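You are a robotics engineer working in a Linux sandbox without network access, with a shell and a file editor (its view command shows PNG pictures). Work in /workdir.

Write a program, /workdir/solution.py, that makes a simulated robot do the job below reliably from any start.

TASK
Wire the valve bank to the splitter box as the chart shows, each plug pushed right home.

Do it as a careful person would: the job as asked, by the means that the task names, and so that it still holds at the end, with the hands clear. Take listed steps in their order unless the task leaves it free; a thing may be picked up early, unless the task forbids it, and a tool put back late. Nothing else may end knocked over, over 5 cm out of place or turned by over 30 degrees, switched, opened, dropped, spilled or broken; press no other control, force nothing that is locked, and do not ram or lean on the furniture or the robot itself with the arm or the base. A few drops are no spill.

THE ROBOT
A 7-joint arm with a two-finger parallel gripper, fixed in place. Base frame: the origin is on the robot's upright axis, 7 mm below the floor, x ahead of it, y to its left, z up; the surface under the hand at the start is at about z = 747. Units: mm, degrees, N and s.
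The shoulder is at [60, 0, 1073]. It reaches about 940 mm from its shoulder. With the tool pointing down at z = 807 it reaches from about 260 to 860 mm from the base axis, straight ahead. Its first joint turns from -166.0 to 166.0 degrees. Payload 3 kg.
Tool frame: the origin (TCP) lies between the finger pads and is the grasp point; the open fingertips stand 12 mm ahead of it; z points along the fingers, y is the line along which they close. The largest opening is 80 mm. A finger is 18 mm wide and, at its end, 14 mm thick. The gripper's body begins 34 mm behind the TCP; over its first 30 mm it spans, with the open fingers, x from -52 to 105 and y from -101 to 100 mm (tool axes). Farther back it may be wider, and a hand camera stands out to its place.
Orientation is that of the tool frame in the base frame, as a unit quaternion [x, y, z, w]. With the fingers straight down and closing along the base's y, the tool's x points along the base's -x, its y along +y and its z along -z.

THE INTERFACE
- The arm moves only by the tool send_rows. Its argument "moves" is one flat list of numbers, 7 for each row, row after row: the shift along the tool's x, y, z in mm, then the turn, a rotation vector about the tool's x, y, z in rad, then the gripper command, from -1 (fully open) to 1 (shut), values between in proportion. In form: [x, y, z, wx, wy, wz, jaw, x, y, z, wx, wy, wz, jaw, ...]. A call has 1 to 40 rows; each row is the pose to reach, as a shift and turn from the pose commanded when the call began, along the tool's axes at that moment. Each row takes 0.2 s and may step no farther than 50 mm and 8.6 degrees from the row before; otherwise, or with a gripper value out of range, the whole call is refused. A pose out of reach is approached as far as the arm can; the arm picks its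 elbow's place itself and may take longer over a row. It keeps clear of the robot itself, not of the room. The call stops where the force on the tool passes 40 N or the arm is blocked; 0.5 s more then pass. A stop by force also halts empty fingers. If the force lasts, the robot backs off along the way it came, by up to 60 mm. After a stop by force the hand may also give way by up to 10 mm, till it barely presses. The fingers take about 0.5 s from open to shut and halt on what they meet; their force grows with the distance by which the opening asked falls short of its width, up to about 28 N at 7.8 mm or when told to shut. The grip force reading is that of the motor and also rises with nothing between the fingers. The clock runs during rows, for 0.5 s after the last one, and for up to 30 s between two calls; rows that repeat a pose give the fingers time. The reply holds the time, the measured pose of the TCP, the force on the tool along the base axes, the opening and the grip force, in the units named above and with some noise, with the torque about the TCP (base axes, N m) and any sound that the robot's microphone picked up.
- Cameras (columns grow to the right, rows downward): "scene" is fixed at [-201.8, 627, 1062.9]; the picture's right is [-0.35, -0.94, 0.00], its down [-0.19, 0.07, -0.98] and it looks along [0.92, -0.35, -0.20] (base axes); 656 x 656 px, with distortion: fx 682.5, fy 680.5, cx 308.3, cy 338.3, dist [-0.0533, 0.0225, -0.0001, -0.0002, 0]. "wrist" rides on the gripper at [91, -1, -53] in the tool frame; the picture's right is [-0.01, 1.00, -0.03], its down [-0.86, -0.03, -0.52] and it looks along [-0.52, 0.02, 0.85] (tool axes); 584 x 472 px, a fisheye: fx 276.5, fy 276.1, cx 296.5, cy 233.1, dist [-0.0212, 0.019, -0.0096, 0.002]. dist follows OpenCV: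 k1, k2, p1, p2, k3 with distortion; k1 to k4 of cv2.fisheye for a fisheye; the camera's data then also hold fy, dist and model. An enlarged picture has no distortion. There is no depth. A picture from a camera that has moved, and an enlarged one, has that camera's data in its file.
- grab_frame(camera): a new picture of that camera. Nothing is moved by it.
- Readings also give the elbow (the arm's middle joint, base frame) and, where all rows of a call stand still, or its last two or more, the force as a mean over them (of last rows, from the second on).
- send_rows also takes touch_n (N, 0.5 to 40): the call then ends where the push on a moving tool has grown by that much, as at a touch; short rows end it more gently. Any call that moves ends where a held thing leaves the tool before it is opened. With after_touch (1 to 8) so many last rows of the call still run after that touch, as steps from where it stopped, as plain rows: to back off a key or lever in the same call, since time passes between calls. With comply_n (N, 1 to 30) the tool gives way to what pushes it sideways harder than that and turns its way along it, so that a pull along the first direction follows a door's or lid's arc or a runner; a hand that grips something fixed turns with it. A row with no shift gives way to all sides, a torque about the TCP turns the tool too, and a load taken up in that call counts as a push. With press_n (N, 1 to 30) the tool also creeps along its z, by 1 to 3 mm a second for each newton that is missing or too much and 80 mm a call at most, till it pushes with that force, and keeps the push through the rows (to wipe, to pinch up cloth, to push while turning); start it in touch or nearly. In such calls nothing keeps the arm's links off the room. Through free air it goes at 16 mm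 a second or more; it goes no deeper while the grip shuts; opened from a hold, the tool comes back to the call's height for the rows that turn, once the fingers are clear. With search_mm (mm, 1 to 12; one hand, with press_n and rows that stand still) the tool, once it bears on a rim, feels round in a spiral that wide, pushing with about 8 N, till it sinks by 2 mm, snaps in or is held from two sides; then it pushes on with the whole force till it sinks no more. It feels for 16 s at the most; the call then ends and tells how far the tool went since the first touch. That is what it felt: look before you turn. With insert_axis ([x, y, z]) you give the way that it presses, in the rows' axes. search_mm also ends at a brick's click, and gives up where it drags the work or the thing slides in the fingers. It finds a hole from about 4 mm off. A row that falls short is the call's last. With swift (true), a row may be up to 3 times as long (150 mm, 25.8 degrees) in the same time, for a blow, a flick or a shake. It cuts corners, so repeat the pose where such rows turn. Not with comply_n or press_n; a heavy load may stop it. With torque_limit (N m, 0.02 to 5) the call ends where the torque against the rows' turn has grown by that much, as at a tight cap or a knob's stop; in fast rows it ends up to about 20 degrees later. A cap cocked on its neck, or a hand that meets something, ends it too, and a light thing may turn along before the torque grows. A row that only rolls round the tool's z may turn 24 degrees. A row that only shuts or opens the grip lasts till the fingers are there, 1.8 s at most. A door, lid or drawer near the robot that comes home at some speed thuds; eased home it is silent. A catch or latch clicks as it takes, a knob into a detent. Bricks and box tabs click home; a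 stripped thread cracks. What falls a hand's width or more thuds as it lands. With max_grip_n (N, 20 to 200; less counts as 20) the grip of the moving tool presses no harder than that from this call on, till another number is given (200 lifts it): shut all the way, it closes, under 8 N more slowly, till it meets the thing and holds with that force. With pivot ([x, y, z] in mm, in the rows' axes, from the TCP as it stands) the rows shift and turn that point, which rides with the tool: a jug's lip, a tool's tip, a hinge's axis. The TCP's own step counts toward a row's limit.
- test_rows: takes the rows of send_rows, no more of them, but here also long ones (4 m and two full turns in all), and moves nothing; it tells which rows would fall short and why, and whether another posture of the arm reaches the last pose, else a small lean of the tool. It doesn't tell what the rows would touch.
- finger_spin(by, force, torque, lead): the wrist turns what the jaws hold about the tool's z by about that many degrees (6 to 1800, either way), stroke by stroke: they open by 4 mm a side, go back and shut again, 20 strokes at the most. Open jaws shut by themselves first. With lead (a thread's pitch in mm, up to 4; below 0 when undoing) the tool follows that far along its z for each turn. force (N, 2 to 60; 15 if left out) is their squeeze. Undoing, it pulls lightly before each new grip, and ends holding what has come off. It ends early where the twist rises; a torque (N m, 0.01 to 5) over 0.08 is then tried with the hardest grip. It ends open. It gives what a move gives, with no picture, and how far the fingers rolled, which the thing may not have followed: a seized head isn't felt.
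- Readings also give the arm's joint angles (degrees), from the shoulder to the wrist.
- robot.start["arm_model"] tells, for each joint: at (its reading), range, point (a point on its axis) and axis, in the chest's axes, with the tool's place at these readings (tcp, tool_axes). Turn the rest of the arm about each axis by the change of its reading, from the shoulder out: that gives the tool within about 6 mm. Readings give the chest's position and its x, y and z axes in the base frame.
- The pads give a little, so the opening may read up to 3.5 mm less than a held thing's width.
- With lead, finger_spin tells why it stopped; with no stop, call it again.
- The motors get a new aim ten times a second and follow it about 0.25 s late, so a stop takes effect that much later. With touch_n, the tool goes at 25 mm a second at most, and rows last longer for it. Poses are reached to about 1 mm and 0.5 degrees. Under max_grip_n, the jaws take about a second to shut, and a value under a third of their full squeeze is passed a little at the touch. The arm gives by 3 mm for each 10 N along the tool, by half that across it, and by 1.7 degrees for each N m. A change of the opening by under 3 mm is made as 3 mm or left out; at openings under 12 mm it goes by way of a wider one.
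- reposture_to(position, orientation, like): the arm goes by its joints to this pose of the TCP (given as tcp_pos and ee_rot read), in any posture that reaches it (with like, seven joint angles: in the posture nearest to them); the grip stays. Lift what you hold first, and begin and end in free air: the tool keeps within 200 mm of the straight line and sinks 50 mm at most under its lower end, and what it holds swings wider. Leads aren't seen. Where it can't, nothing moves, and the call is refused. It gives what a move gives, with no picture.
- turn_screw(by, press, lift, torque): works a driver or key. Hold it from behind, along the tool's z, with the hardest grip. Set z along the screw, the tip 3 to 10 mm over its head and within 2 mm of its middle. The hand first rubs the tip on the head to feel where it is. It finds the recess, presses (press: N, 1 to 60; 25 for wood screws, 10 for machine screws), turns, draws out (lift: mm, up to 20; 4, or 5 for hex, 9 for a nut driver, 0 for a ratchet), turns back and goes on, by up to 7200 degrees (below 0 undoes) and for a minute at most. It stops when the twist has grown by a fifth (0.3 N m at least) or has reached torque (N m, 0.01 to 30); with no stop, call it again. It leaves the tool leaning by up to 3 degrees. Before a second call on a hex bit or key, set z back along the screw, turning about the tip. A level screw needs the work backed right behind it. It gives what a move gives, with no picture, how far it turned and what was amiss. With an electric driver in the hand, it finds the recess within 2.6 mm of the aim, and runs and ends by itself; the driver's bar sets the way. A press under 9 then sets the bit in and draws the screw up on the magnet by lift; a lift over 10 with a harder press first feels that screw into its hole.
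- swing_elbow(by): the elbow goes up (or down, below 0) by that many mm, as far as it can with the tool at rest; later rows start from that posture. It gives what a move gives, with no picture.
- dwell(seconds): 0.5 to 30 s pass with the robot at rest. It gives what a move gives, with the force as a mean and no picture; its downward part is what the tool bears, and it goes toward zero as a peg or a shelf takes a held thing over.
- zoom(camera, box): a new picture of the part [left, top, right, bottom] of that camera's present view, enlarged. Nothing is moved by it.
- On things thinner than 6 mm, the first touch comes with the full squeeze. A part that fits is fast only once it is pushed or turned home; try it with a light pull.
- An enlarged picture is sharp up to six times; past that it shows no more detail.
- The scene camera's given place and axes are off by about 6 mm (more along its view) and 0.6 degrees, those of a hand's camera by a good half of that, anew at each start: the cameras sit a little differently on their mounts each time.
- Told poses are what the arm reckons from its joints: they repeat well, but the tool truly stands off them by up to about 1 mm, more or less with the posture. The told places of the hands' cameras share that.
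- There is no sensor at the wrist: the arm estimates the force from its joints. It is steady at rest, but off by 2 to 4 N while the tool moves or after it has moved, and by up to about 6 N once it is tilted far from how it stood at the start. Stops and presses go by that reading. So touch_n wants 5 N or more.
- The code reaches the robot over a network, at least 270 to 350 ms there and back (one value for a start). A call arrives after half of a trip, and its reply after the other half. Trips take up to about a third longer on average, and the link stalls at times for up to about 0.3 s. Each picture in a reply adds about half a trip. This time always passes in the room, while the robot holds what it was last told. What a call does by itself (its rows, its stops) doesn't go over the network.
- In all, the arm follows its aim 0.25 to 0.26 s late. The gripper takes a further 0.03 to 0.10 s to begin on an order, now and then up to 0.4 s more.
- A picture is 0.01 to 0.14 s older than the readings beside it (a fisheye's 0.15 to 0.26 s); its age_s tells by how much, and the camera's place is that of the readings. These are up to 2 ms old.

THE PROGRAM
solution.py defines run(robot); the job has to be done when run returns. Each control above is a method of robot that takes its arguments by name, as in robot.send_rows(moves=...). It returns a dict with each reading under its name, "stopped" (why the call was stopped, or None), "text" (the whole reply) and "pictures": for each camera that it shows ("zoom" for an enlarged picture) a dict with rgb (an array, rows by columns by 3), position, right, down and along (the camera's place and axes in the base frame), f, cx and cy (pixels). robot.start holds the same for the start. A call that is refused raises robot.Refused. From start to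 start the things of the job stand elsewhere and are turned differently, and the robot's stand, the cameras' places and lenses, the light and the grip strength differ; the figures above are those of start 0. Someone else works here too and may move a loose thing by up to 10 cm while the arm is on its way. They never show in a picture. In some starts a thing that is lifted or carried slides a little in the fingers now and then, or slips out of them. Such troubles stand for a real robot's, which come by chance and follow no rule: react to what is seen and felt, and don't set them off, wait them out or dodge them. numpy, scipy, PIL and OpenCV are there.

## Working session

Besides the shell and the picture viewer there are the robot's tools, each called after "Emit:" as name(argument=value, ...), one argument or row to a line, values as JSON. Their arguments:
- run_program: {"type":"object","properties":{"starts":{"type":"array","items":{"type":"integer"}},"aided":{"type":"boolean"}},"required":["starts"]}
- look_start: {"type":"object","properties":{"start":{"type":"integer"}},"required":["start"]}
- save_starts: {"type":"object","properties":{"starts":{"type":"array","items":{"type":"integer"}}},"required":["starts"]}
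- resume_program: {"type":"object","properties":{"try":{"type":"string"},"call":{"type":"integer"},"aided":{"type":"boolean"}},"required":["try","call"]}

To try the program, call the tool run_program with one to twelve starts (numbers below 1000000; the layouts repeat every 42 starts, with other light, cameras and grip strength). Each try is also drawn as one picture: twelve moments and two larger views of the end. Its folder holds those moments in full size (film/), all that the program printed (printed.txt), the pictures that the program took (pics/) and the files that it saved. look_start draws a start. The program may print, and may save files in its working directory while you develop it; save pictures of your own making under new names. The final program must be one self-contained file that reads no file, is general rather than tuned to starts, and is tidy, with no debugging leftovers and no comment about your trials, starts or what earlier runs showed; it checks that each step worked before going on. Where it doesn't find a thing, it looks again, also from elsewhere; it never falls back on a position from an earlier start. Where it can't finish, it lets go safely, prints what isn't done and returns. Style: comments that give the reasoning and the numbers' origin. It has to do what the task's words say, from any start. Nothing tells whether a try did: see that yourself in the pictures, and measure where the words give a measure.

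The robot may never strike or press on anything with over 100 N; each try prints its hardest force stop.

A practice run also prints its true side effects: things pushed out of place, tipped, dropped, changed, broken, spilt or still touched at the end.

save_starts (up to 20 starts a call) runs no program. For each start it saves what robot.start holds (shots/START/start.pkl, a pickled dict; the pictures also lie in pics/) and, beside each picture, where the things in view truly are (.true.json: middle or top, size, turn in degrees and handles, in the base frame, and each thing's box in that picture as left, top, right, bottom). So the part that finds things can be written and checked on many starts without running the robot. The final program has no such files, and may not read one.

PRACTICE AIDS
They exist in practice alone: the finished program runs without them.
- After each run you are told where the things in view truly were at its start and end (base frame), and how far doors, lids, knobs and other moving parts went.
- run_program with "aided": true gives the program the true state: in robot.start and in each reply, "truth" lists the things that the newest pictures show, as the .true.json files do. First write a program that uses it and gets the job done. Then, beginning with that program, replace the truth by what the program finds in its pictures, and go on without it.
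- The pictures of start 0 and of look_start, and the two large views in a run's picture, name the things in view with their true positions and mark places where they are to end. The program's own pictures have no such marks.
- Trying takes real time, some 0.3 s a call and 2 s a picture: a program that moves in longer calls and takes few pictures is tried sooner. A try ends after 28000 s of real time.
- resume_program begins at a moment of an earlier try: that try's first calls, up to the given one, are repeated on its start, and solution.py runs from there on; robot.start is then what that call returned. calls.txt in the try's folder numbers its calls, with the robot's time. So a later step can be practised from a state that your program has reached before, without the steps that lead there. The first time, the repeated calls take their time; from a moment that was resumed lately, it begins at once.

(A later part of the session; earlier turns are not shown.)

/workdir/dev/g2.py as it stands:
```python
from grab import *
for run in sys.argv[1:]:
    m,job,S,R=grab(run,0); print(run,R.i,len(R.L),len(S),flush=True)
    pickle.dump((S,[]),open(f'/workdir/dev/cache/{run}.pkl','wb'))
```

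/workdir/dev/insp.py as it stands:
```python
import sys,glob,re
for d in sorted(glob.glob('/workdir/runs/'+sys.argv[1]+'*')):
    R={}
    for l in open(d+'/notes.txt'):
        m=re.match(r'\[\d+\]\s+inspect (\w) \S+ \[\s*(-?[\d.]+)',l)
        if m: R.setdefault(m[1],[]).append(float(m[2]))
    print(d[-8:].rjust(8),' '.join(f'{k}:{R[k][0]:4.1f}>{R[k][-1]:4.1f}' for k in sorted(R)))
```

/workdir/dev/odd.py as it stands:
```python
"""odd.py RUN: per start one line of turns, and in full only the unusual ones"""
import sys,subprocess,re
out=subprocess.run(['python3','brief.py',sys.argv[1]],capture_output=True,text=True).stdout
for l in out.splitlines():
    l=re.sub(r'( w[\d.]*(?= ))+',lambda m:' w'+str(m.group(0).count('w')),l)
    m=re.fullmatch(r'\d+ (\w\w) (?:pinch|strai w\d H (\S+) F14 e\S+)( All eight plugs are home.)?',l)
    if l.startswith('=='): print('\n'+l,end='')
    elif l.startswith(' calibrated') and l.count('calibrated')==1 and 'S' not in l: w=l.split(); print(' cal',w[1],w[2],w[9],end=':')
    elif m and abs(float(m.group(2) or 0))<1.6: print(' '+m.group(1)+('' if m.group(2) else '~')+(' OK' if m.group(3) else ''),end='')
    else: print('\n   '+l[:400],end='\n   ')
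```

Emit:
run_program(
  starts=[550,598,642,685,731,775,818,862,906,949,971,1034],
)

```text
start 550: the program ran to its end; ended at 987 s after 471 calls; force stops 0; side effects: none; picture: runs/026_start550/film.png
truly, at the start (base frame, mm): yellow lead middle [619.0, -50.0, 744.0]; yellow plug middle [593.0, 226.0, 748.0], turned 17.0 degrees; yellow plug middle [668.0, -334.0, 748.0], turned -161.0 degrees; red lead middle [608.0, -5.0, 745.0]; red plug middle [577.0, 269.0, 748.0], turned 50.0 degrees; red plug middle [629.0, -296.0, 748.0], turned -173.0 degrees; green lead middle [565.0, -51.0, 744.0]; green plug middle [535.0, 234.0, 748.0], turned 17.0 degrees; green plug middle [600.0, -331.0, 748.0], turned -172.0 degrees; blue lead middle [529.0, -48.0, 743.0]; blue plug middle [502.0, 212.0, 748.0], turned 40.0 degrees; blue plug middle [562.0, -310.0, 748.0], turned -173.0 degrees; splitter box middle [728.0, -168.0, 777.0], turned -83.0 degrees
truly, at the end (base frame, mm): yellow lead middle [579.0, -36.0, 766.0]; yellow plug middle [636.0, 102.0, 792.0], turned -82.0 degrees; yellow plug middle [680.0, -245.0, 792.0], turned 97.0 degrees; red lead middle [560.0, 25.0, 761.0]; red plug middle [620.0, 224.0, 791.0], turned 97.0 degrees; red plug middle [662.0, -106.0, 792.0], turned 99.0 degrees; green lead middle [558.0, -43.0, 758.0]; green plug middle [643.0, 42.0, 792.0], turned -83.0 degrees; green plug middle [668.0, -151.0, 791.0], turned -84.0 degrees; blue lead middle [538.0, -34.0, 757.0]; blue plug middle [628.0, 163.0, 791.0], turned -82.0 degrees; blue plug middle [674.0, -198.0, 791.0], turned -83.0 degrees; valve bank middle [692.0, 140.0, 778.0], turned -83.0 degrees; wiring board middle [671.0, -14.0,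 736.0], turned -83.0 degrees; wiring chart middle [952.0, 43.0, 872.0], turned -84.0 degrees; splitter box middle [731.0, -167.0, 777.0], turned -83.0 degrees
[471] All eight plugs are home.

start 598: the program ran to its end; ended at 875 s after 435 calls; force stops 0; side effects: none; picture: runs/026_start598/film.png
truly, at the start (base frame, mm): yellow lead middle [582.0, -218.0, 749.0]; yellow plug middle [616.0, 75.0, 753.0], turned -6.0 degrees; yellow plug middle [549.0, -510.0, 753.0], turned 173.0 degrees; red lead middle [496.0, -188.0, 751.0]; red plug middle [576.0, 63.0, 754.0], turned -47.0 degrees; red plug middle [519.0, -471.0, 753.0], turned 173.0 degrees; green lead middle [517.0, -202.0, 749.0]; green plug middle [547.0, 78.0, 753.0], turned -9.0 degrees; green plug middle [498.0, -484.0, 753.0], turned 179.0 degrees; blue lead middle [485.0, -183.0, 749.0]; blue plug middle [527.0, 85.0, 753.0], turned -23.0 degrees; blue plug middle [466.0, -455.0, 753.0], turned 168.0 degrees; splitter box middle [646.0, -371.0, 781.0], turned -96.0 degrees
truly, at the end (base frame, mm): yellow lead middle [539.0, -210.0, 765.0]; yellow plug middle [622.0, -85.0, 795.0], turned -97.0 degrees; yellow plug middle [583.0, -432.0, 795.0], turned 83.0 degrees; red lead middle [513.0, -131.0, 764.0]; red plug middle [635.0, 32.0, 795.0], turned -97.0 degrees; red plug middle [598.0, -297.0, 795.0], turned -96.0 degrees; green lead middle [503.0, -205.0, 768.0]; green plug middle [615.0, -144.0, 795.0], turned -98.0 degrees; green plug middle [593.0, -342.0, 795.0], turned -96.0 degrees; blue lead middle [491.0, -187.0, 763.0]; blue plug middle [628.0, -27.0, 795.0], turned -96.0 degrees; blue plug middle [588.0, -387.0, 795.0], turned -96.0 degrees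; valve bank middle [684.0, -63.0, 782.0], turned -97.0 degrees; wiring board middle [627.0, -208.0, 742.0], turned -96.0 degrees; wiring chart middle [896.0, -238.0, 878.0], turned -96.0 degrees; splitter box middle [649.0, -371.0, 781.0], turned -97.0 degrees
[435] All eight plugs are home.

start 642: the program ran to its end; ended at 606 s after 344 calls; force stops 0; side effects: none; picture: runs/026_start642/film.png
truly, at the start (base frame, mm): yellow lead middle [609.0, -167.0, 757.0]; yellow plug middle [645.0, 70.0, 759.0], turned -66.0 degrees; yellow plug middle [666.0, -431.0, 758.0], turned 167.0 degrees; red lead middle [603.0, -169.0, 754.0]; red plug middle [586.0, 125.0, 758.0], turned 3.0 degrees; red plug middle [619.0, -462.0, 758.0], turned -177.0 degrees; green lead middle [572.0, -225.0, 754.0]; green plug middle [539.0, 38.0, 759.0], turned 5.0 degrees; green plug middle [588.0, -505.0, 758.0], turned 180.0 degrees; blue lead middle [534.0, -180.0, 754.0]; blue plug middle [541.0, 101.0, 758.0], turned -29.0 degrees; blue plug middle [551.0, -471.0, 758.0], turned -177.0 degrees
truly, at the end (base frame, mm): yellow lead middle [562.0, -208.0, 777.0]; yellow plug middle [657.0, -65.0, 800.0], turned 94.0 degrees; yellow plug middle [676.0, -412.0, 800.0], turned -87.0 degrees; red lead middle [583.0, -158.0, 773.0]; red plug middle [650.0, 52.0, 800.0], turned 94.0 degrees; red plug middle [668.0, -279.0, 800.0], turned -85.0 degrees; green lead middle [589.0, -244.0, 782.0]; green plug middle [660.0, -123.0, 800.0], turned -86.0 degrees; green plug middle [671.0, -323.0, 800.0], turned 94.0 degrees; blue lead middle [561.0, -191.0, 769.0]; blue plug middle [653.0, -6.0, 800.0], turned -87.0 degrees; blue plug middle [673.0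, -368.0, 799.0], turned -87.0 degrees; valve bank middle [713.0, -32.0, 787.0], turned -87.0 degrees; wiring board middle [681.0, -184.0, 747.0], turned -87.0 degrees; wiring chart middle [951.0, -169.0, 871.0], turned -87.0 degrees; splitter box middle [730.0, -342.0, 786.0], turned -87.0 degrees
[344] All eight plugs are home.

start 685: the program ran to its end; ended at 695 s after 370 calls; force stops 0; side effects: none; picture: runs/026_start685/film.png
truly, at the start (base frame, mm): yellow lead middle [589.0, 461.0, 751.0]; yellow plug middle [407.0, 636.0, 753.0], turned 3.0 degrees; yellow plug middle [807.0, 336.0, 753.0], turned -123.0 degrees; red lead middle [563.0, 462.0, 749.0]; red plug middle [334.0, 647.0, 753.0], turned 51.0 degrees; red plug middle [792.0, 277.0, 753.0], turned -130.0 degrees; green lead middle [576.0, 426.0, 750.0]; green plug middle [344.0, 596.0, 753.0], turned 51.0 degrees; green plug middle [784.0, 251.0, 755.0], turned -157.0 degrees; blue lead middle [547.0, 419.0, 751.0]; blue plug middle [313.0, 566.0, 753.0], turned 52.0 degrees; blue plug middle [753.0, 221.0, 753.0], turned -129.0 degrees
truly, at the end (base frame, mm): yellow lead middle [578.0, 370.0, 762.0]; yellow plug middle [522.0, 571.0, 795.0], turned -40.0 degrees; yellow plug middle [794.0, 351.0, 796.0], turned -39.0 degrees; red lead middle [554.0, 460.0, 765.0]; red plug middle [430.0, 646.0, 795.0], turned -39.0 degrees; red plug middle [687.0, 437.0, 796.0], turned -37.0 degrees; green lead middle [590.0, 413.0, 770.0]; green plug middle [568.0, 533.0, 796.0], turned -40.0 degrees; green plug middle [723.0, 408.0, 796.0], turned -38.0 degrees; blue lead middle [542.0, 402.0, 761.0]; blue plug middle [476.0, 608.0, 795.0], turned -39.0 degrees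; blue plug middle [758.0, 380.0, 795.0], turned -39.0 degrees; valve bank middle [536.0, 636.0, 783.0], turned -39.0 degrees; wiring board middle [628.0, 510.0, 742.0], turned -39.0 degrees; wiring chart middle [807.0, 724.0, 874.0], turned -39.0 degrees; splitter box middle [777.0, 440.0, 782.0], turned -39.0 degrees
[370] All eight plugs are home.

start 731: the program ran to its end; ended at 720 s after 373 calls; force stops 0; side effects: none; picture: runs/026_start731/film.png
truly, at the start (base frame, mm): yellow lead middle [535.0, 491.0, 752.0]; yellow plug middle [308.0, 681.0, 757.0], turned 50.0 degrees; yellow plug middle [762.0, 301.0, 757.0], turned -130.0 degrees; red lead middle [496.0, 482.0, 752.0]; red plug middle [307.0, 656.0, 757.0], turned 37.0 degrees; red plug middle [713.0, 297.0, 757.0], turned -130.0 degrees; green lead middle [511.0, 445.0, 752.0]; green plug middle [290.0, 620.0, 757.0], turned 35.0 degrees; green plug middle [722.0, 246.0, 757.0], turned -132.0 degrees; blue lead middle [444.0, 453.0, 752.0]; blue plug middle [244.0, 625.0, 757.0], turned 11.0 degrees; blue plug middle [654.0, 263.0, 757.0], turned -135.0 degrees
truly, at the end (base frame, mm): yellow lead middle [515.0, 460.0, 770.0]; yellow plug middle [446.0, 593.0, 802.0], turned -41.0 degrees; yellow plug middle [715.0, 368.0, 801.0], turned 140.0 degrees; red lead middle [446.0, 482.0, 770.0]; red plug middle [350.0, 674.0, 801.0], turned -40.0 degrees; red plug middle [605.0, 460.0, 801.0], turned -39.0 degrees; green lead middle [465.0, 444.0, 777.0]; green plug middle [494.0, 553.0, 801.0], turned -41.0 degrees; green plug middle [641.0, 429.0, 801.0], turned -40.0 degrees; blue lead middle [466.0, 454.0, 777.0]; blue plug middle [398.0, 633.0,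 801.0], turned -39.0 degrees; blue plug middle [678.0, 398.0, 801.0], turned -39.0 degrees; valve bank middle [462.0, 661.0, 788.0], turned -40.0 degrees; wiring board middle [551.0, 534.0, 745.0], turned -40.0 degrees; wiring chart middle [716.0, 745.0, 868.0], turned -40.0 degrees; splitter box middle [700.0, 462.0, 787.0], turned -40.0 degrees
[373] All eight plugs are home.

start 775: the program ran to its end; ended at 785 s after 401 calls; force stops 0; side effects: none; picture: runs/026_start775/film.png
truly, at the start (base frame, mm): yellow lead middle [544.0, 420.0, 748.0]; yellow plug middle [354.0, 605.0, 753.0], turned 13.0 degrees; yellow plug middle [776.0, 262.0, 753.0], turned -107.0 degrees; red lead middle [536.0, 408.0, 748.0]; red plug middle [325.0, 574.0, 753.0], turned 28.0 degrees; red plug middle [758.0, 240.0, 753.0], turned -127.0 degrees; green lead middle [537.0, 373.0, 748.0]; green plug middle [297.0, 547.0, 753.0], turned 53.0 degrees; green plug middle [769.0, 189.0, 753.0], turned -127.0 degrees; blue lead middle [493.0, 372.0, 748.0]; blue plug middle [272.0, 524.0, 753.0], turned 20.0 degrees; blue plug middle [725.0, 201.0, 753.0], turned -138.0 degrees
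truly, at the end (base frame, mm): yellow lead middle [527.0, 329.0, 767.0]; yellow plug middle [477.0, 522.0, 799.0], turned -37.0 degrees; yellow plug middle [757.0, 309.0, 799.0], turned -37.0 degrees; red lead middle [504.0, 399.0, 772.0]; red plug middle [373.0, 600.0, 799.0], turned -37.0 degrees; red plug middle [639.0, 398.0, 799.0], turned -36.0 degrees; green lead middle [528.0, 374.0, 770.0]; green plug middle [528.0, 483.0, 799.0], turned -37.0 degrees; green plug middle [678.0, 368.0, 799.0], turned -36.0 degrees; blue lead middle [517.0, 370.0, 767.0]; blue plug middle [425.0, 560.0, 799.0], turned -36.0 degrees; blue plug middle [718.0, 339.0, 799.0], turned -37.0 degrees; valve bank middle [489.0, 592.0, 785.0], turned -37.0 degrees; wiring board middle [585.0, 469.0, 741.0], turned -37.0 degrees; splitter box middle [737.0, 405.0, 784.0], turned -37.0 degrees; wiring chart middle [790.0, 666.0, 865.0], turned -37.0 degrees
[401] All eight plugs are home.

start 818: the program ran to its end; ended at 743 s after 390 calls; force stops 0; side effects: none; picture: runs/026_start818/film.png
truly, at the start (base frame, mm): yellow lead middle [554.0, 334.0, 757.0]; yellow plug middle [401.0, 539.0, 759.0], turned 14.0 degrees; yellow plug middle [762.0, 170.0, 759.0], turned -158.0 degrees; red lead middle [550.0, 332.0, 756.0]; red plug middle [373.0, 506.0, 761.0], turned 9.0 degrees; red plug middle [755.0, 130.0, 759.0], turned -133.0 degrees; green lead middle [546.0, 294.0, 754.0]; green plug middle [334.0, 488.0, 759.0], turned 39.0 degrees; green plug middle [755.0, 99.0, 759.0], turned -124.0 degrees; blue lead middle [508.0, 291.0, 754.0]; blue plug middle [286.0, 486.0, 759.0], turned 47.0 degrees; blue plug middle [717.0, 82.0, 759.0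], turned -134.0 degrees
truly, at the end (base frame, mm): yellow lead middle [551.0, 239.0, 767.0]; yellow plug middle [511.0, 446.0, 802.0], turned -43.0 degrees; yellow plug middle [767.0, 207.0, 802.0], turned -43.0 degrees; red lead middle [510.0, 345.0, 773.0]; red plug middle [421.0, 531.0, 802.0], turned -44.0 degrees; red plug middle [664.0, 304.0, 803.0], turned -42.0 degrees; green lead middle [542.0, 273.0, 775.0]; green plug middle [555.0, 404.0, 803.0], turned -45.0 degrees; green plug middle [698.0, 271.0, 802.0], turned 119.0 degrees; blue lead middle [525.0, 287.0, 771.0]; blue plug middle [466.0, 489.0, 802.0], turned -44.0 degrees; blue plug middle [733.0, 239.0, 802.0], turned -43.0 degrees; valve bank middle [530.0, 512.0, 789.0], turned -43.0 degrees; wiring board middle [612.0, 380.0, 747.0], turned -43.0 degrees; wiring chart middle [784.0, 604.0, 866.0], turned -43.0 degrees; splitter box middle [757.0, 300.0, 788.0], turned -43.0 degrees
[390] All eight plugs are home.

start 862: the program ran to its end; ended at 727 s after 367 calls; force stops 0; side effects: none; picture: runs/026_start862/film.png
truly, at the start (base frame, mm): yellow lead middle [571.0, 362.0, 743.0]; yellow plug middle [427.0, 597.0, 746.0], turned 51.0 degrees; yellow plug middle [776.0, 192.0, 746.0], turned -119.0 degrees; red lead middle [548.0, 384.0, 741.0]; red plug middle [367.0, 602.0, 746.0], turned 61.0 degrees; red plug middle [738.0, 167.0, 746.0], turned -140.0 degrees; green lead middle [550.0, 351.0, 741.0]; green plug middle [356.0, 564.0, 746.0], turned 41.0 degrees; green plug middle [712.0, 124.0, 746.0], turned -167.0 degrees; blue lead middle [498.0, 344.0, 741.0]; blue plug middle [307.0, 569.0, 746.0], turned 40.0 degrees; blue plug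 middle [689.0, 119.0, 746.0], turned -140.0 degrees
truly, at the end (base frame, mm): yellow lead middle [544.0, 330.0, 761.0]; yellow plug middle [526.0, 504.0, 789.0], turned -50.0 degrees; yellow plug middle [753.0, 238.0, 789.0], turned 30.0 degrees; red lead middle [501.0, 382.0, 758.0]; red plug middle [447.0, 598.0, 789.0], turned -49.0 degrees; red plug middle [662.0, 345.0, 789.0], turned -49.0 degrees; green lead middle [571.0, 356.0, 760.0]; green plug middle [565.0, 458.0, 789.0], turned -51.0 degrees; green plug middle [692.0, 309.0, 790.0], turned -51.0 degrees; blue lead middle [513.0, 349.0, 757.0]; blue plug middle [486.0, 551.0, 789.0], turned -50.0 degrees; blue plug middle [723.0, 274.0, 789.0], turned -50.0 degrees; valve bank middle [553.0, 567.0, 776.0], turned -50.0 degrees; wiring board middle [619.0, 427.0, 734.0], turned -50.0 degrees; wiring chart middle [850.0, 586.0, 857.0], turned -51.0 degrees; splitter box middle [754.0, 331.0, 775.0], turned -50.0 degrees
[367] All eight plugs are home.

start 906: the program ran to its end; ended at 800 s after 412 calls; force stops 0; side effects: none; picture: runs/026_start906/film.png
truly, at the start (base frame, mm): yellow lead middle [634.0, -14.0, 743.0]; yellow plug middle [607.0, 278.0, 747.0], turned 5.0 degrees; yellow plug middle [661.0, -306.0, 747.0], turned -175.0 degrees; red lead middle [596.0, 3.0, 744.0]; red plug middle [580.0, 275.0, 747.0], turned 31.0 degrees; red plug middle [631.0, -263.0, 748.0], turned -142.0 degrees; green lead middle [579.0, -28.0, 744.0]; green plug middle [545.0, 229.0, 748.0], turned 20.0 degrees; green plug middle [597.0, -281.0, 747.0], turned -159.0 degrees; blue lead middle [538.0, 15.0, 743.0]; blue plug middle [557.0, 296.0, 747.0], turned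 -31.0 degrees; blue plug middle [572.0, -271.0, 747.0], turned -172.0 degrees; valve bank middle [700.0, 157.0, 775.0], turned -85.0 degrees
truly, at the end (base frame, mm): yellow lead middle [557.0, -47.0, 759.0]; yellow plug middle [649.0, 124.0, 787.0], turned -84.0 degrees; yellow plug middle [681.0, -222.0, 787.0], turned -85.0 degrees; red lead middle [590.0, 14.0, 760.0]; red plug middle [639.0, 237.0, 787.0], turned -84.0 degrees; red plug middle [669.0, -92.0, 787.0], turned -84.0 degrees; green lead middle [582.0, -21.0, 758.0]; green plug middle [654.0, 68.0, 788.0], turned -86.0 degrees; green plug middle [673.0, -135.0, 787.0], turned -84.0 degrees; blue lead middle [549.0, 13.0, 758.0]; blue plug middle [644.0, 181.0, 787.0], turned -85.0 degrees; blue plug middle [677.0, -178.0, 787.0], turned -86.0 degrees; valve bank middle [703.0, 158.0, 775.0], turned -85.0 degrees; wiring board middle [676.0, 4.0, 736.0], turned -85.0 degrees; wiring chart middle [952.0, 20.0, 855.0], turned -82.0 degrees; splitter box middle [731.0, -151.0, 774.0], turned -85.0 degrees
[412] All eight plugs are home.

start 949: the program ran to its end; ended at 1435 s after 708 calls; force stops 0; side effects: none; picture: runs/026_start949/film.png
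truly, at the start (base frame, mm): yellow lead middle [481.0, 310.0, 753.0]; yellow plug middle [352.0, 547.0, 757.0], turned 29.0 degrees; yellow plug middle [720.0, 190.0, 758.0], turned -94.0 degrees; red lead middle [488.0, 376.0, 752.0]; red plug middle [280.0, 583.0, 757.0], turned 45.0 degrees; red plug middle [696.0, 170.0, 757.0], turned -135.0 degrees; green lead middle [486.0, 335.0, 753.0]; green plug middle [272.0, 526.0, 757.0], turned 34.0 degrees; green plug middle [694.0, 136.0, 757.0], turned -130.0 degrees; blue lead middle [437.0, 337.0, 752.0]; blue plug middle [235.0, 531.0, 757.0], turned 43.0 degrees; blue plug middle [615.0, 143.0, 757.0], turned -162.0 degrees; valve bank middle [477.0, 549.0, 784.0], turned -45.0 degrees
truly, at the end (base frame, mm): yellow lead middle [530.0, 304.0, 766.0]; yellow plug middle [460.0, 492.0, 796.0], turned -45.0 degrees; yellow plug middle [706.0, 247.0, 797.0], turned -44.0 degrees; red lead middle [470.0, 365.0, 766.0]; red plug middle [380.0, 572.0, 797.0], turned -45.0 degrees; red plug middle [613.0, 339.0, 797.0], turned -45.0 degrees; green lead middle [488.0, 329.0, 768.0]; green plug middle [499.0, 452.0, 797.0], turned 135.0 degrees; green plug middle [644.0, 309.0, 797.0], turned -46.0 degrees; blue lead middle [461.0, 317.0, 766.0]; blue plug middle [420.0, 532.0, 796.0], turned -45.0 degrees; blue plug middle [675.0, 278.0, 796.0], turned -45.0 degrees; valve bank middle [479.0, 552.0, 784.0], turned -45.0 degrees; wiring board middle [557.0, 417.0, 746.0], turned -45.0 degrees; wiring chart middle [747.0, 609.0, 879.0], turned -45.0 degrees; splitter box middle [699.0, 333.0, 783.0], turned -45.0 degrees
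[708] All eight plugs are home.

start 971: the program ran to its end; ended at 683 s after 368 calls; force stops 0; side effects: none; picture: runs/026_start971/film.png
truly, at the start (base frame, mm): yellow lead middle [630.0, 421.0, 743.0]; yellow plug middle [451.0, 649.0, 747.0], turned 50.0 degrees; yellow plug middle [846.0, 250.0, 747.0], turned -91.0 degrees; red lead middle [594.0, 442.0, 743.0]; red plug middle [391.0, 626.0, 747.0], turned 84.0 degrees; red plug middle [786.0, 227.0, 747.0], turned -132.0 degrees; green lead middle [567.0, 370.0, 743.0]; green plug middle [398.0, 582.0, 747.0], turned 61.0 degrees; green plug middle [745.0, 224.0, 748.0], turned -73.0 degrees; blue lead middle [556.0, 390.0, 743.0]; blue plug middle [350.0, 576.0, 747.0], turned 54.0 degrees; blue plug middle [741.0, 175.0, 747.0], turned -140.0 degrees
truly, at the end (base frame, mm): yellow lead middle [593.0, 422.0, 761.0]; yellow plug middle [552.0, 552.0, 787.0], turned -46.0 degrees; yellow plug middle [795.0, 304.0, 787.0], turned 26.0 degrees; red lead middle [553.0, 414.0, 762.0]; red plug middle [472.0, 633.0, 787.0], turned -108.0 degrees; red plug middle [703.0, 397.0, 787.0], turned -44.0 degrees; green lead middle [552.0, 344.0, 757.0]; green plug middle [592.0, 511.0, 787.0], turned -46.0 degrees; green plug middle [734.0, 366.0, 787.0], turned -45.0 degrees; blue lead middle [556.0, 374.0, 755.0]; blue plug middle [512.0, 592.0, 787.0], turned -45.0 degrees; blue plug middle [765.0, 335.0, 787.0], turned -45.0 degrees; valve bank middle [572.0, 612.0, 775.0], turned -45.0 degrees; wiring board middle [649.0, 476.0, 736.0], turned -45.0 degrees; wiring chart middle [842.0, 697.0, 872.0], turned -46.0 degrees; splitter box middle [790.0, 391.0, 774.0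], turned -45.0 degrees
[368] All eight plugs are home.

start 1034: the program ran to its end; ended at 658 s after 353 calls; force stops 0; side effects: none; picture: runs/026_start1034/film.png
truly, at the start (base frame, mm): yellow lead middle [607.0, 402.0, 752.0]; yellow plug middle [397.0, 597.0, 756.0], turned 50.0 degrees; yellow plug middle [833.0, 237.0, 756.0], turned -111.0 degrees; red lead middle [569.0, 400.0, 752.0]; red plug middle [356.0, 581.0, 756.0], turned 51.0 degrees; red plug middle [785.0, 227.0, 756.0], turned -110.0 degrees; green lead middle [574.0, 364.0, 752.0]; green plug middle [356.0, 542.0, 756.0], turned 45.0 degrees; green plug middle [795.0, 205.0, 756.0], turned -93.0 degrees; blue lead middle [550.0, 352.0, 752.0]; blue plug middle [327.0, 524.0, 756.0], turned 45.0 degrees; blue plug middle [761.0, 160.0, 756.0], turned -130.0 degrees
truly, at the end (base frame, mm): yellow lead middle [623.0, 367.0, 768.0]; yellow plug middle [534.0, 512.0, 800.0], turned -41.0 degrees; yellow plug middle [803.0, 288.0, 800.0], turned -40.0 degrees; red lead middle [550.0, 384.0, 770.0]; red plug middle [441.0, 590.0, 800.0], turned -39.0 degrees; red plug middle [696.0, 377.0, 800.0], turned -39.0 degrees; green lead middle [579.0, 345.0, 775.0]; green plug middle [581.0, 473.0, 800.0], turned -41.0 degrees; green plug middle [731.0, 348.0, 799.0], turned 141.0 degrees; blue lead middle [556.0, 356.0, 768.0]; blue plug middle [487.0, 551.0, 799.0], turned -41.0 degrees; blue plug middle [767.0, 318.0, 799.0], turned -39.0 degrees; valve bank middle [550.0, 578.0, 786.0], turned -40.0 degrees; wiring board middle [639.0, 451.0, 745.0], turned -40.0 degrees; wiring chart middle [810.0, 689.0, 882.0], turned -40.0 degrees; splitter box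 middle [788.0, 379.0, 785.0], turned -40.0 degrees
[353] All eight plugs are home.
```

```bash
cd /workdir/dev; python3 odd.py 026 | grep -v "^ *$"; python3 insp.py 026
```

```text
== 026_start1034 cal 38 38 1.015: y3
   60 g4 strai h1.0(0.6,-3.7,-5.0) w2 H -0.1 F14 e4
   95 yD rake
    gB~ bC rA~ rA b2 gB r1 yD OK
== 026_start550 cal 39 39 1.025: r1~ y3~ y3 b2 g4~
   151 yD rake HIDDEN
   164 yD pinch Setback: the fingers did not close on the plug alone
   182 yD rake
    yD~ bC gB rA~ g4 rA r1
   413 yD strai w4 H 1.6 F14 e1 The blue plug for port 2 needs another push.
    b2 OK
== 026_start598 cal 39 39 0.99: y3~ y3 b2~ b2 g4~ bC gB~ rA~ g4 rA~ rA gB yD~ r1~
   362 yD strai h1.0(0.6,-3.1,-5.4) h1.0(0.6,2.9,4.7) w2 H -0.3 F14 e3
   400 r1 strai r0.9(1.1,0.) w3 H 0.2 F14 e4 All eight plugs are home.
== 026_start642 cal 39 39 0.972: y3~ g4 yD~ gB rA b2 y3 bC
   276 r1 strai h1.0(1.2,0.2,3.7) w4 H -0.4 F14 e3
   312 yD strai w2 H -1.9 F14 e0 All eight plugs are home.
== 026_start685 cal 39 39 0.993: y3~ g4 yD~ bC gB~ rA b2 y3
   252 gB strai h0.89(3.3,-1.0,1.0) w1 H -0.9 F14 e2
    r1 yD~
   335 yD strai w2 H 1.2 F14 e1 i3:1.0,-1.2 All eight plugs are home.
== 026_start731 cal 39 39 1.047: y3~
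   44 y3 strai w6 H -1.6 F14 e2
   82 b2 strai h1.0(-0.4,2.3,3.7) w4 H 0.9 F14 e2
    g4~ gB bC
   201 rA strai w2 H -2.3 F14 e1
    g4 yD~ r1~ yD
   335 r1 strai h0.99(0.2,-1.4,-3.8) w5 H 1.0 F14 e2 All eight plugs are home.
== 026_start775 cal 39 39 1.077:
   28 y3 pinch HIDDEN
    b2 g4~ gB bC
   163 yD rake
    rA~
   192 g4 strai w9 H 3.0 F17 e2
    rA
   271 y3 strai w6 H 2.1 F17 e2
    r1~ yD r1 OK
== 026_start818 cal 39 39 1.028: y3~ b2
   75 y3 strai h1.0(1.2,3.2,8.2) w3 H -1.1 F14 e2
    g4 yD~ rA gB bC r1~ yD
   329 r1 strai w5 H 0.6 F14 e3 The yellow plug for port 3 needs another push.
    y3 OK
== 026_start862 cal 39 39 1.025: y3~ g4 yD~
   92 rA strai r0.27(0.3,-0.2) w4 H 1.2 F14 e0
    gB~ y3 b2 gB bC r1 yD OK
== 026_start906 cal 39 39 0.948: y3~ y3
   80 g4 strai h0.91(0.7,2.5,5.9) r0.27(0.2,-0.4) w8 H 0.4 F14 e3
    yD~ bC~ bC gB yD rA~ rA b2~ b2
   356 r1 strai w2 H -0.7 F14 e5 The yellow plug for port 3 needs another push.
   395 y3 strai w1 H -1.6 F14 e3 All eight plugs are home.
== 026_start949 cal 38 38 0.941:
   28 y3 rake
   41 y3 rake
   72 b2 strai Setback: the fingers met something on the way down
    y3~ y3
   139 b2 strai Setback: the fingers did not close on the plug alone
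   157 b2 strai Setback: the fingers met something on the way down
   173 b2 strai w5 H 1.8 F14 e2
   211 g4 rake
    gB~ yD~ gB rA
   323 g4 rake
    bC g4~ g4
   441 r1 strai Setback: the fingers did not close on the plug alone
    yD
   493 r1 strai Setback: the fingers did not close on the plug alone
   511 r1 strai Setback: the fingers did not close on the plug alone
   529 r1 strai Setback: the fingers did not close on the plug alone
   547 r1 strai Setback: the fingers did not close on the plug alone
   565 r1 strai Setback: the fingers did not close on the plug alone
   583 r1 pinch Setback: the fingers did not close on the plug alone
   601 r1 strai Setback: the fingers did not close on the plug alone
   619 r1 strai Setback: the fingers did not close on the plug alone
    r1~ r1 OK
== 026_start971 cal 38 36 0.953: y3~ g4
   83 yD rake
   96 gB strai r0.83(0.4,1.) w2 H 0.4 F14 e6
    rA~ rA b2 y3
   254 bC strai r0.8(0.2,1.) w2 H -0.1 F14 e3
    r1~ yD r1 OK
tart1034 1:-0.4>-0.6 2:-0.6>-0.6 3:-0.5>-0.8 4:-0.5>-0.3 A:-0.1>-0.4 B:-0.3>-0.5 C: 0.2>-0.1 D:-0.5>-0.5
start550 1:-0.9>-0.9 2:-0.6>-0.9 3:-0.7>-0.7 4:-0.5>-0.7 A:-0.4>-0.4 B:-0.1>-0.5 C: 0.1>-0.2 D:-0.3>-0.1
start598 1:-0.5>-0.7 2:-0.5>-0.6 3:-0.6>-0.6 4:-0.4>-0.5 A:-0.2>-0.3 B:-0.1>-0.0 C: 0.1> 0.2 D:-0.5>-0.5
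start642 1:-0.3>-0.6 2:-0.4>-0.4 3:-0.4>-0.5 4:-0.4>-0.4 A:-0.5>-0.4 B:-0.1>-0.5 C:-0.3>-0.4 D:-0.3>-0.4
start685 1:-0.4>-0.5 2:-0.4>-0.6 3:-0.6>-0.8 4:-0.4>-0.3 A:-0.2>-0.3 B: 0.1>-0.0 C: 0.4> 0.1 D:-0.1>-0.3
start731 1:-0.8>-0.6 2:-0.5>-0.1 3:-0.5>-0.5 4:-0.3>-0.3 A:-0.1>-0.3 B: 0.0>-0.4 C:-0.0>-0.1 D:-0.2>-0.4
start775 1:-0.7>-0.5 2:-0.7>-0.6 3:-0.6>-0.7 4:-0.5>-0.4 A:-0.4>-0.6 B:-0.2>-0.3 C:-0.3>-0.2 D:-0.2>-0.4
start818 1:-0.5>-0.7 2:-0.2>-0.5 3:-0.5>-0.8 4:-0.3>-0.7 A:-0.3>-0.4 B:-0.1>-0.2 C:-0.0>-0.1 D:-0.5>-0.5
start862 1:-0.5>-0.6 2:-0.1>-0.4 3:-0.6>-0.6 4:-0.5>-0.3 A:-0.1>-0.4 B: 0.1> 0.2 C: 0.1> 0.1 D:-0.3>-0.2
start906 1:-0.2>-0.3 2:-0.1>-0.2 3:-0.4>-0.9 4:-0.2>-0.2 A:-0.1>-0.1 B:-0.1>-0.2 C:-0.1>-0.2 D:-0.3>-0.1
start949 1:-0.6>-0.5 2: 0.0>-0.3 3:-0.5>-0.8 4:-0.6>-0.5 A:-0.1>-0.0 B:-0.2> 0.1 C: 0.0> 0.2 D:-0.4>-0.2
start971 1:-0.5>-0.5 2:-0.1>-0.3 3:-0.4>-0.2 4:-0.1>-0.7 A:-0.0>-0.0 B:-0.1>-0.2 C: 0.5>-0.1 D:-0.3>-0.2
```

```bash
cd /workdir/dev; awk -F'[][]' '($2>=70 && $2<=84)||($2>=135 && $2<=182)||($2>=438 && $2<=452)||($2>=490 && $2<=680)' ../runs/026_start949/notes.txt | grep -v "block\|inspect" | sed 's/np.float64//; s/array//' | cut -c1-170
```

```text
[72]   option red plug for port 1 [-299. -154.    7.] [173.  -0.] 0.43 0 ('pinch', (15.7), ([173., -15.]))
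[72]   option blue plug for port 2 [-309. -183.   -1.] [-173.   -0.] 0.54 0 ('straight', (13.4), ([-173.,   -5.]))
[72]   option yellow plug for port 3 [-247. -147.    7.] [161.  -0.] 0.0 0 ('rake', (26.0), ([60., -0.]))
[72]   option green plug for port 4 [-274. -168.    0.] [-179.   -5.] 0.91 0 ('rake', (37.3), ([ 75., -48.]))
[72] DO blue plug for port 2 straight
[74]   check 1.0 [-0.3 -0.  -0. ] [ 0.7 -0.   0. ]
[77]   down [-0.3  0.1  8.7] [ 0. -0.  4.] 18.6 stopped in row 7: the force on the tool changed by as much as was asked; the commanded pose now lies on the row's line, as
[77] Setback: the fingers met something on the way down
[139]   option red plug for port 1 [-300. -154.    7.] [176.  -0.] 0.0 0 ('pinch', (15.2), ([176.,  -0.]))
[139]   option blue plug for port 2 [-312. -184.   -1.] [-171.   -0.] 0.51 0 ('straight', (6.5), ([-171.,   15.]))
[139]   option green plug for port 4 [-274. -167.    0.] [-178.   -6.] 0.9 0 ('rake', (28.9), ([ 75., -48.]))
[139] DO blue plug for port 2 straight
[141]   check 1.0 [-0.5  0.2 -0. ] [-0.1 -0.   0. ]
[144]   down [-0.1  0.2  0.3] [-1. -2.  1.] 18.9 None
[145]   width 0.0 14.1
[146] Setback: the fingers did not close on the plug alone
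[157]   option red plug for port 1 [-300. -153.    7.] [176.  -0.] 0.0 0 ('straight', (9.1), ([176.,  20.]))
[157]   option blue plug for port 2 [-313. -184.   -1.] [-171.   -0.] 0.51 0 ('straight', (13.5), ([-171.,   15.]))
[157]   option green plug for port 4 [-274. -167.    0.] [-179.   -7.] 0.89 0 ('rake', (29.2), ([ 75., -48.]))
[157] DO blue plug for port 2 straight
[159]   check 1.0 [-0.5  0.4 -0. ] [ 0.1 -0.1 -0. ]
[162]   down [-0.3  0.3  8.9] [ 0. -1.  3.] 18.2 stopped in row 5: the force on the tool changed by as much as was asked; the commanded pose now lies on the row's line, a
[162] Setback: the fingers met something on the way down
[173]   option red plug for port 1 [-300. -152.    7.] [176.  -0.] 0.0 0 ('straight', (8.1), ([176.,  20.]))
[173]   option blue plug for port 2 [-313. -184.   -1.] [-171.   -0.] 0.51 0 ('straight', (14.3), ([-171.,   -5.]))
[173]   option green plug for port 4 [-274. -167.   -0.] [-179.   -7.] 0.89 0 ('rake', (29.0), ([ 75., -48.]))
[173] DO blue plug for port 2 straight
[175]   check 1.0 [-0.6  0.2 -0. ] [-0.  -0.1 -0. ]
[178]   down [ 0.3  0.5 -0.2] [-0.  0.  0.] 18.6 None
[179]   width 13.1 14.1
[182]   held 1 1.0 [[1.1, 0.5, -0.6], [1.1, 0.6, -0.9]] -0.5
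[182]   rim [0.8 0.4 0.1]
[441]   option red plug for port 1 [-282. -178.    0.] [-163.   -5.] 0.0 0 ('straight', (0.0), ([-163.,  -10.]))
[441] DO red plug for port 1 straight
[443]   check 1.0 [-0.4  0.2  0. ] [-0.  0.  0.]
[446]   down [ 1.1 -0.3  0.2] [-2.  1.  2.] 23.7 None
[447]   width 10.2 14.1
[448] Setback: the fingers did not close on the plug alone
[493]   option red plug for port 1 [-281. -178.   -1.] [-164.   -0.] 0.0 0 ('straight', (1.2), ([-164.,   10.]))
[493] DO red plug for port 1 straight
[495]   check 1.0 [ 0.2  0.  -0. ] [ 0.2 -0.   0. ]
[498]   down [-0.   0.5 -0.4] [-0. -1.  1.] 23.0 None
[499]   width 0.0 14.1
[500] Setback: the fingers did not close on the plug alone
[511]   option red plug for port 1 [-283. -178.   -0.] [-164.   -5.] 0.0 0 ('straight', (5.6), ([-164.,   -5.]))
[511] DO red plug for port 1 straight
[513]   check 1.0 [-0.1 -0.   0. ] [-0.2  0.   0. ]
[516]   down [-0.5 -0.3 -0.2] [-1.  1.  0.] 22.7 None
[517]   width 0.0 14.1
[518] Setback: the fingers did not close on the plug alone
[529]   option red plug for port 1 [-282. -178.   -0.] [-164.   -5.] 0.0 0 ('straight', (9.2), ([-164.,   15.]))
[529] DO red plug for port 1 straight
[531]   check 1.0 [0.  0.2 0. ] [0.3 0.  0. ]
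[534]   down [-0.1 -0.1 -0.1] [-1. -1.  2.] 23.0 None
[535]   width 0.0 14.1
[536] Setback: the fingers did not close on the plug alone
[547]   option red plug for port 1 [-281. -179.   -1.] [-164.   -0.] 0.0 0 ('straight', (12.4), ([-164.,  -10.]))
[547] DO red plug for port 1 straight
[549]   check 1.0 [ 0.3  0.2 -0. ] [-0.1 -0.   0. ]
[552]   down [0.2 0.6 0.2] [-1.  0.  2.] 23.4 None
[553]   width 10.6 14.1
[554] Setback: the fingers did not close on the plug alone
[565]   option red plug for port 1 [-281. -178.   -1.] [-165.   -0.] 0.0 0 ('straight', (13.2), ([-165.,   10.]))
[565] DO red plug for port 1 straight
[567]   check 1.0 [ 0.1  0.  -0. ] [-0.  -0.1  0. ]
[570]   down [ 0.3 -0.1 -0.2] [-0. -0.  2.] 23.4 None
[571]   width 0.0 14.1
[572] Setback: the fingers did not close on the plug alone
[583]   option red plug for port 1 [-283. -178.   -1.] [-166.   -0.] 0.0 0 ('pinch', (19.3), ([-146.,  -30.]))
[583] DO red plug for port 1 pinch
[585]   check 1.0 [ 0.3  0.2 -0. ] [-0.8 -0.  -0. ]
[588]   down [-0.2 -0.1  2.8] [-2.  1.  2.] 29.4 stopped in row 8: the force on the tool changed by as much as was asked; the commanded pose now lies on the row's line, a
[589]   width 0.0 14.1
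[590] Setback: the fingers did not close on the plug alone
[601]   option red plug for port 1 [-280. -176.   -1.] [-165.   -0.] 0.0 0 ('straight', (1.8), ([-165.,  -20.]))
[601] DO red plug for port 1 straight
[603]   check 1.0 [ 0.6 -0.2  0. ] [-0.2 -0.   0. ]
[606]   down [0.  0.  0.3] [-1.  2.  1.] 23.4 None
[607]   width 9.9 14.1
[608] Setback: the fingers did not close on the plug alone
[619]   option red plug for port 1 [-281. -174.   -1.] [-165.   -0.] 0.0 0 ('straight', (13.4), ([-165.,  -15.]))
[619] DO red plug for port 1 straight
[621]   check 1.0 [ 0.7  0.2 -0. ] [ 0.1 -0.   0. ]
[624]   down [-0.1  0.1 -0.4] [-1.  1.  3.] 22.7 None
[625]   width 10.9 14.1
[626] Setback: the fingers did not close on the plug alone
[637]   option red plug for port 1 [-282. -174.   -1.] [-166.   -0.] 0.0 0 ('pinch', (17.8), ([-166.,   -0.]))
[637] DO red plug for port 1 pinch
[639]   check 1.0 [ 0.3 -0.3 -0. ] [-0.1 -0.1  0. ]
[642]   down [0.  0.3 0.2] [0. 0. 1.] 12.5 None
[643]   width 6.1 14.1
[671]   option red plug for port 1 [-286. -149.    7.] [172.  -0.] 0.0 0 ('straight', (0.0), ([172.,  -5.]))
[671] DO red plug for port 1 straight
[673]   check 1.0 [-0.4  0.1 -0. ] [ 1.9 -0.  -0. ]
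[676]   down [ 0.1 -0.5  0.1] [-0.  1.  3.] 22.7 None
[677]   width 13.1 14.1
[680]   held 1 1.0 [[0.8, 0.6, -0.6], [0.8, 0.7, -0.6]] -0.0
[680]   rim [0.74 0.4  0.  ]
```

```bash
cd /workdir/dev; cat shots.py; python3 shots.py 026_start949:74 026_start949:141 026_start949:159 026_start949:443 026_start949:495 026_start949:567
```

```text
"""shots.py run:call ..."""
from replay import *
ims=[]; C={}
for a in sys.argv[1:]:
    r,c=a.split(':'); c=int(c); L=C.get(r) or load(r); C={r:L}
    while not L[c][2].get('pictures'): c-=1
    im=list(L[c][2]['pictures'].values())[-1]['rgb'].copy(); cv2.putText(im,r[9:]+':'+str(c),(5,25),0,.8,(255,0,255),2); ims.append(cv2.resize(im,(584,472)))
mont(ims,'/tmp/m.png',min(len(ims),3),584)
```

View /tmp/m.png

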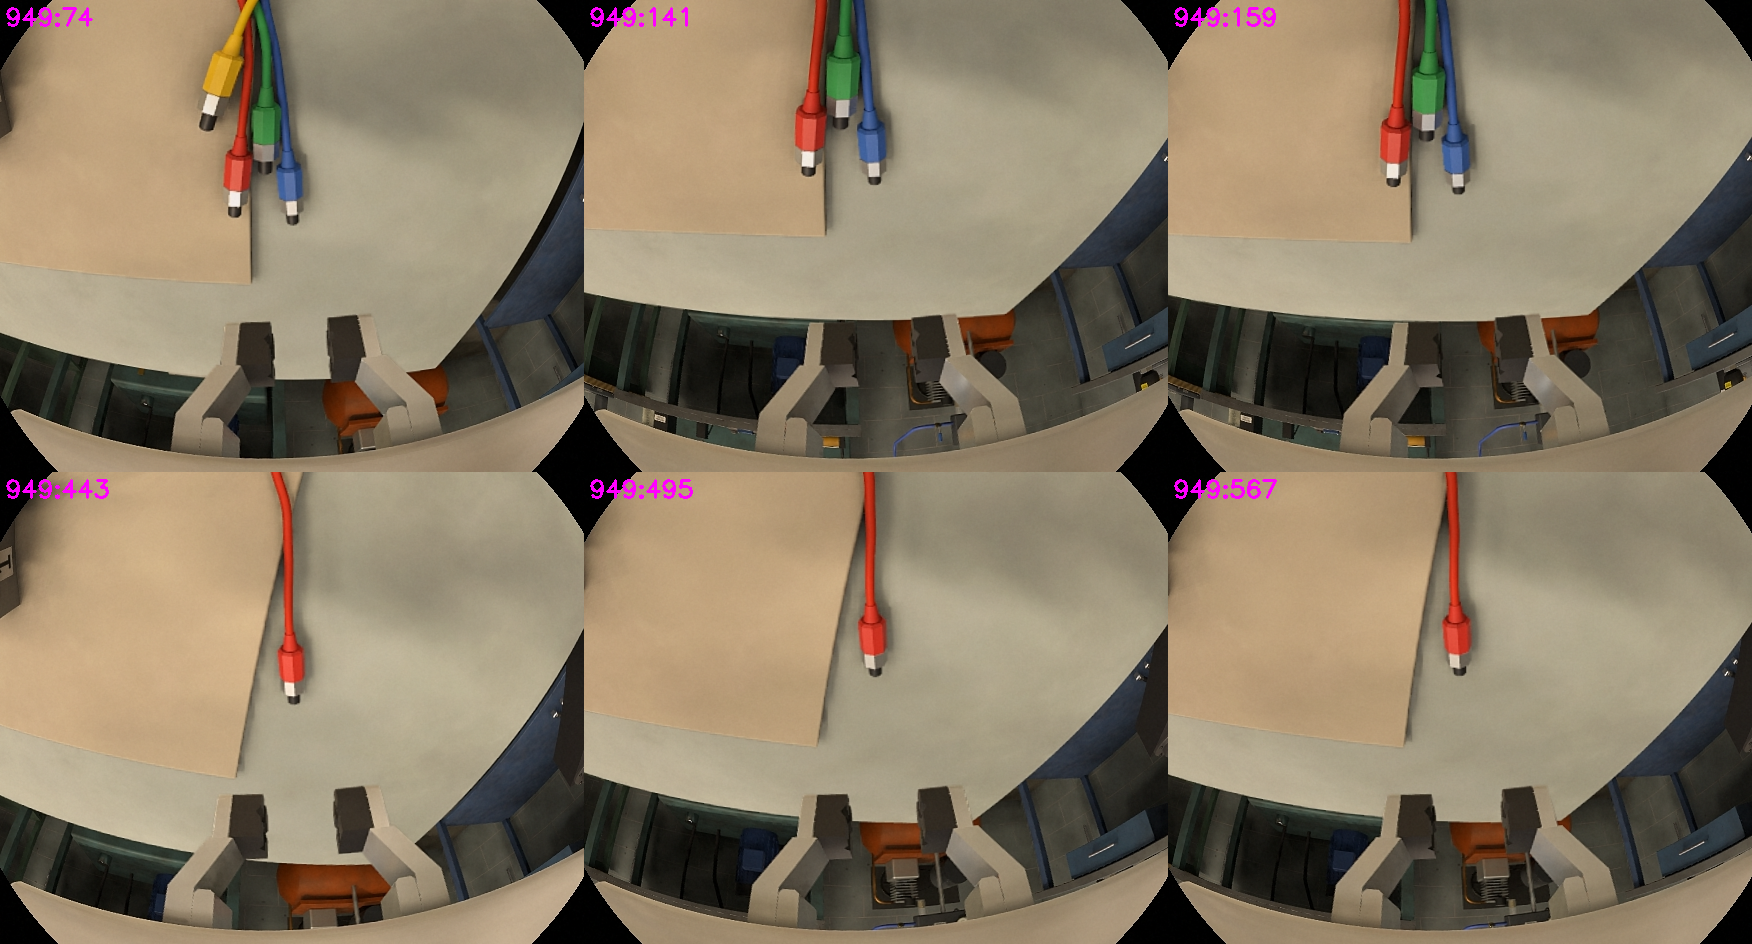

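```bash
cd /workdir/dev; timeout 570 python3 g2.py 026_start949; awk -F'[][]' '($2>=20 && $2<=125)' ../runs/026_start949/notes.txt | grep -v "block\|inspect" | sed 's/np.float64//; s/array//' | cut -c1-150 | grep "option\|DO\|down"; python3 pl.py 026_start949:28:y 026_start949:41:y 026_start949:72:y
```

```text
026_start949 707 709 38
[28]   option red plug for port 1 [-307.  -76.    7.] [180.  -0.] 0.11 0 ('straight', 0.0, ([180.,  -5.]))
[28]   option yellow plug for port 3 [-231.  -53.    7.] [164.  -0.] 0.0 7 ('rake', 26.6, ([60., 15.]))
[28]   option green plug for port 4 [-273. -123.    7.] [169.  -0.] 0.03 0 ('straight', 0.0, ([169.,  -5.]))
[28] DO yellow plug for port 3 rake
[33]   down [-0.3 -0.4  0.3] [-0.  1.  0.] 0.0 None
[41]   option red plug for port 1 [-301. -111.    7.] [163.  -0.] 0.43 0 ('pinch', (13.0), ([163.,  -0.]))
[41]   option yellow plug for port 3 [-248. -115.    7.] [155.  -0.] 0.85 0 ('rake', (26.0), ([60., -0.]))
[41]   option green plug for port 4 [-275. -130.    7.] [168.  -0.] 0.92 0 ('rake', (39.2), ([105.,  -0.]))
[41] DO yellow plug for port 3 rake
[46]   down [0.  0.2 0.2] [0. 1. 1.] 0.0 None
[72]   option red plug for port 1 [-299. -154.    7.] [173.  -0.] 0.43 0 ('pinch', (15.7), ([173., -15.]))
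[72]   option blue plug for port 2 [-309. -183.   -1.] [-173.   -0.] 0.54 0 ('straight', (13.4), ([-173.,   -5.]))
[72]   option yellow plug for port 3 [-247. -147.    7.] [161.  -0.] 0.0 0 ('rake', (26.0), ([60., -0.]))
[72]   option green plug for port 4 [-274. -168.    0.] [-179.   -5.] 0.91 0 ('rake', (37.3), ([ 75., -48.]))
[72] DO blue plug for port 2 straight
[77]   down [-0.3  0.1  8.7] [ 0. -0.  4.] 18.6 stopped in row 7: the force on the tool changed by as much as was asked; the commanded pose now lies o
[77] Setback: the fingers met something on the way down
[88]   option red plug for port 1 [-300. -154.    7.] [174.  -0.] 0.43 0 ('pinch', (15.7), ([174., -15.]))
[88]   option blue plug for port 2 [-310. -183.   -1.] [-172.   -0.] 0.54 0 ('pinch', (19.3), ([-152.,  -30.]))
[88]   option yellow plug for port 3 [-247. -147.    7.] [162.  -0.] 0.0 0 ('pinch', (22.9), ([162.,  -0.]))
[88]   option green plug for port 4 [-274. -168.    0.] [-177.   -5.] 0.9 0 ('rake', (37.2), ([ 75., -48.]))
[88] DO yellow plug for port 3 pinch
[93]   down [-0.1  0.2  0.3] [-0.  0.  2.] 12.8 None
[104]   option red plug for port 1 [-300. -154.    7.] [175.  -0.] 0.23 0 ('pinch', (15.8), ([175.,  -0.]))
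[104]   option blue plug for port 2 [-309. -183.   -1.] [-172.   -0.] 0.54 0 ('pinch', (19.3), ([-152.,  -30.]))
[104]   option yellow plug for port 3 [-243. -115.    7.] [151.  -0.] 0.0 0 ('straight', (0.0), ([151.,  -5.]))
[104]   option green plug for port 4 [-274. -168.    1.] [-178.   -7.] 0.9 0 ('rake', (28.9), ([ 75., -48.]))
[104] DO yellow plug for port 3 straight
[109]   down [-0.1  0.3  0.4] [-1.  0.  1.] 23.4 None
026_start949:28:y [-230.81  -52.53    7.06] ('rake', 26.6, array([  5.43, -21.92,  -3.8 ]), array([60., 15.,  0.]), 0.0) 5.4
026_start949:41:y [-248.01 -115.08    7.06] ('rake', 26.0, array([  8.82, -19.06,  -6.26]), array([60., -0.,  0.]), 0.0) 3.0
026_start949:72:y [-247.22 -146.98    7.06] ('rake', 26.0, array([  6.78, -19.88,  -6.26]), array([60., -0.,  0.]), 0.0) 3.9
```

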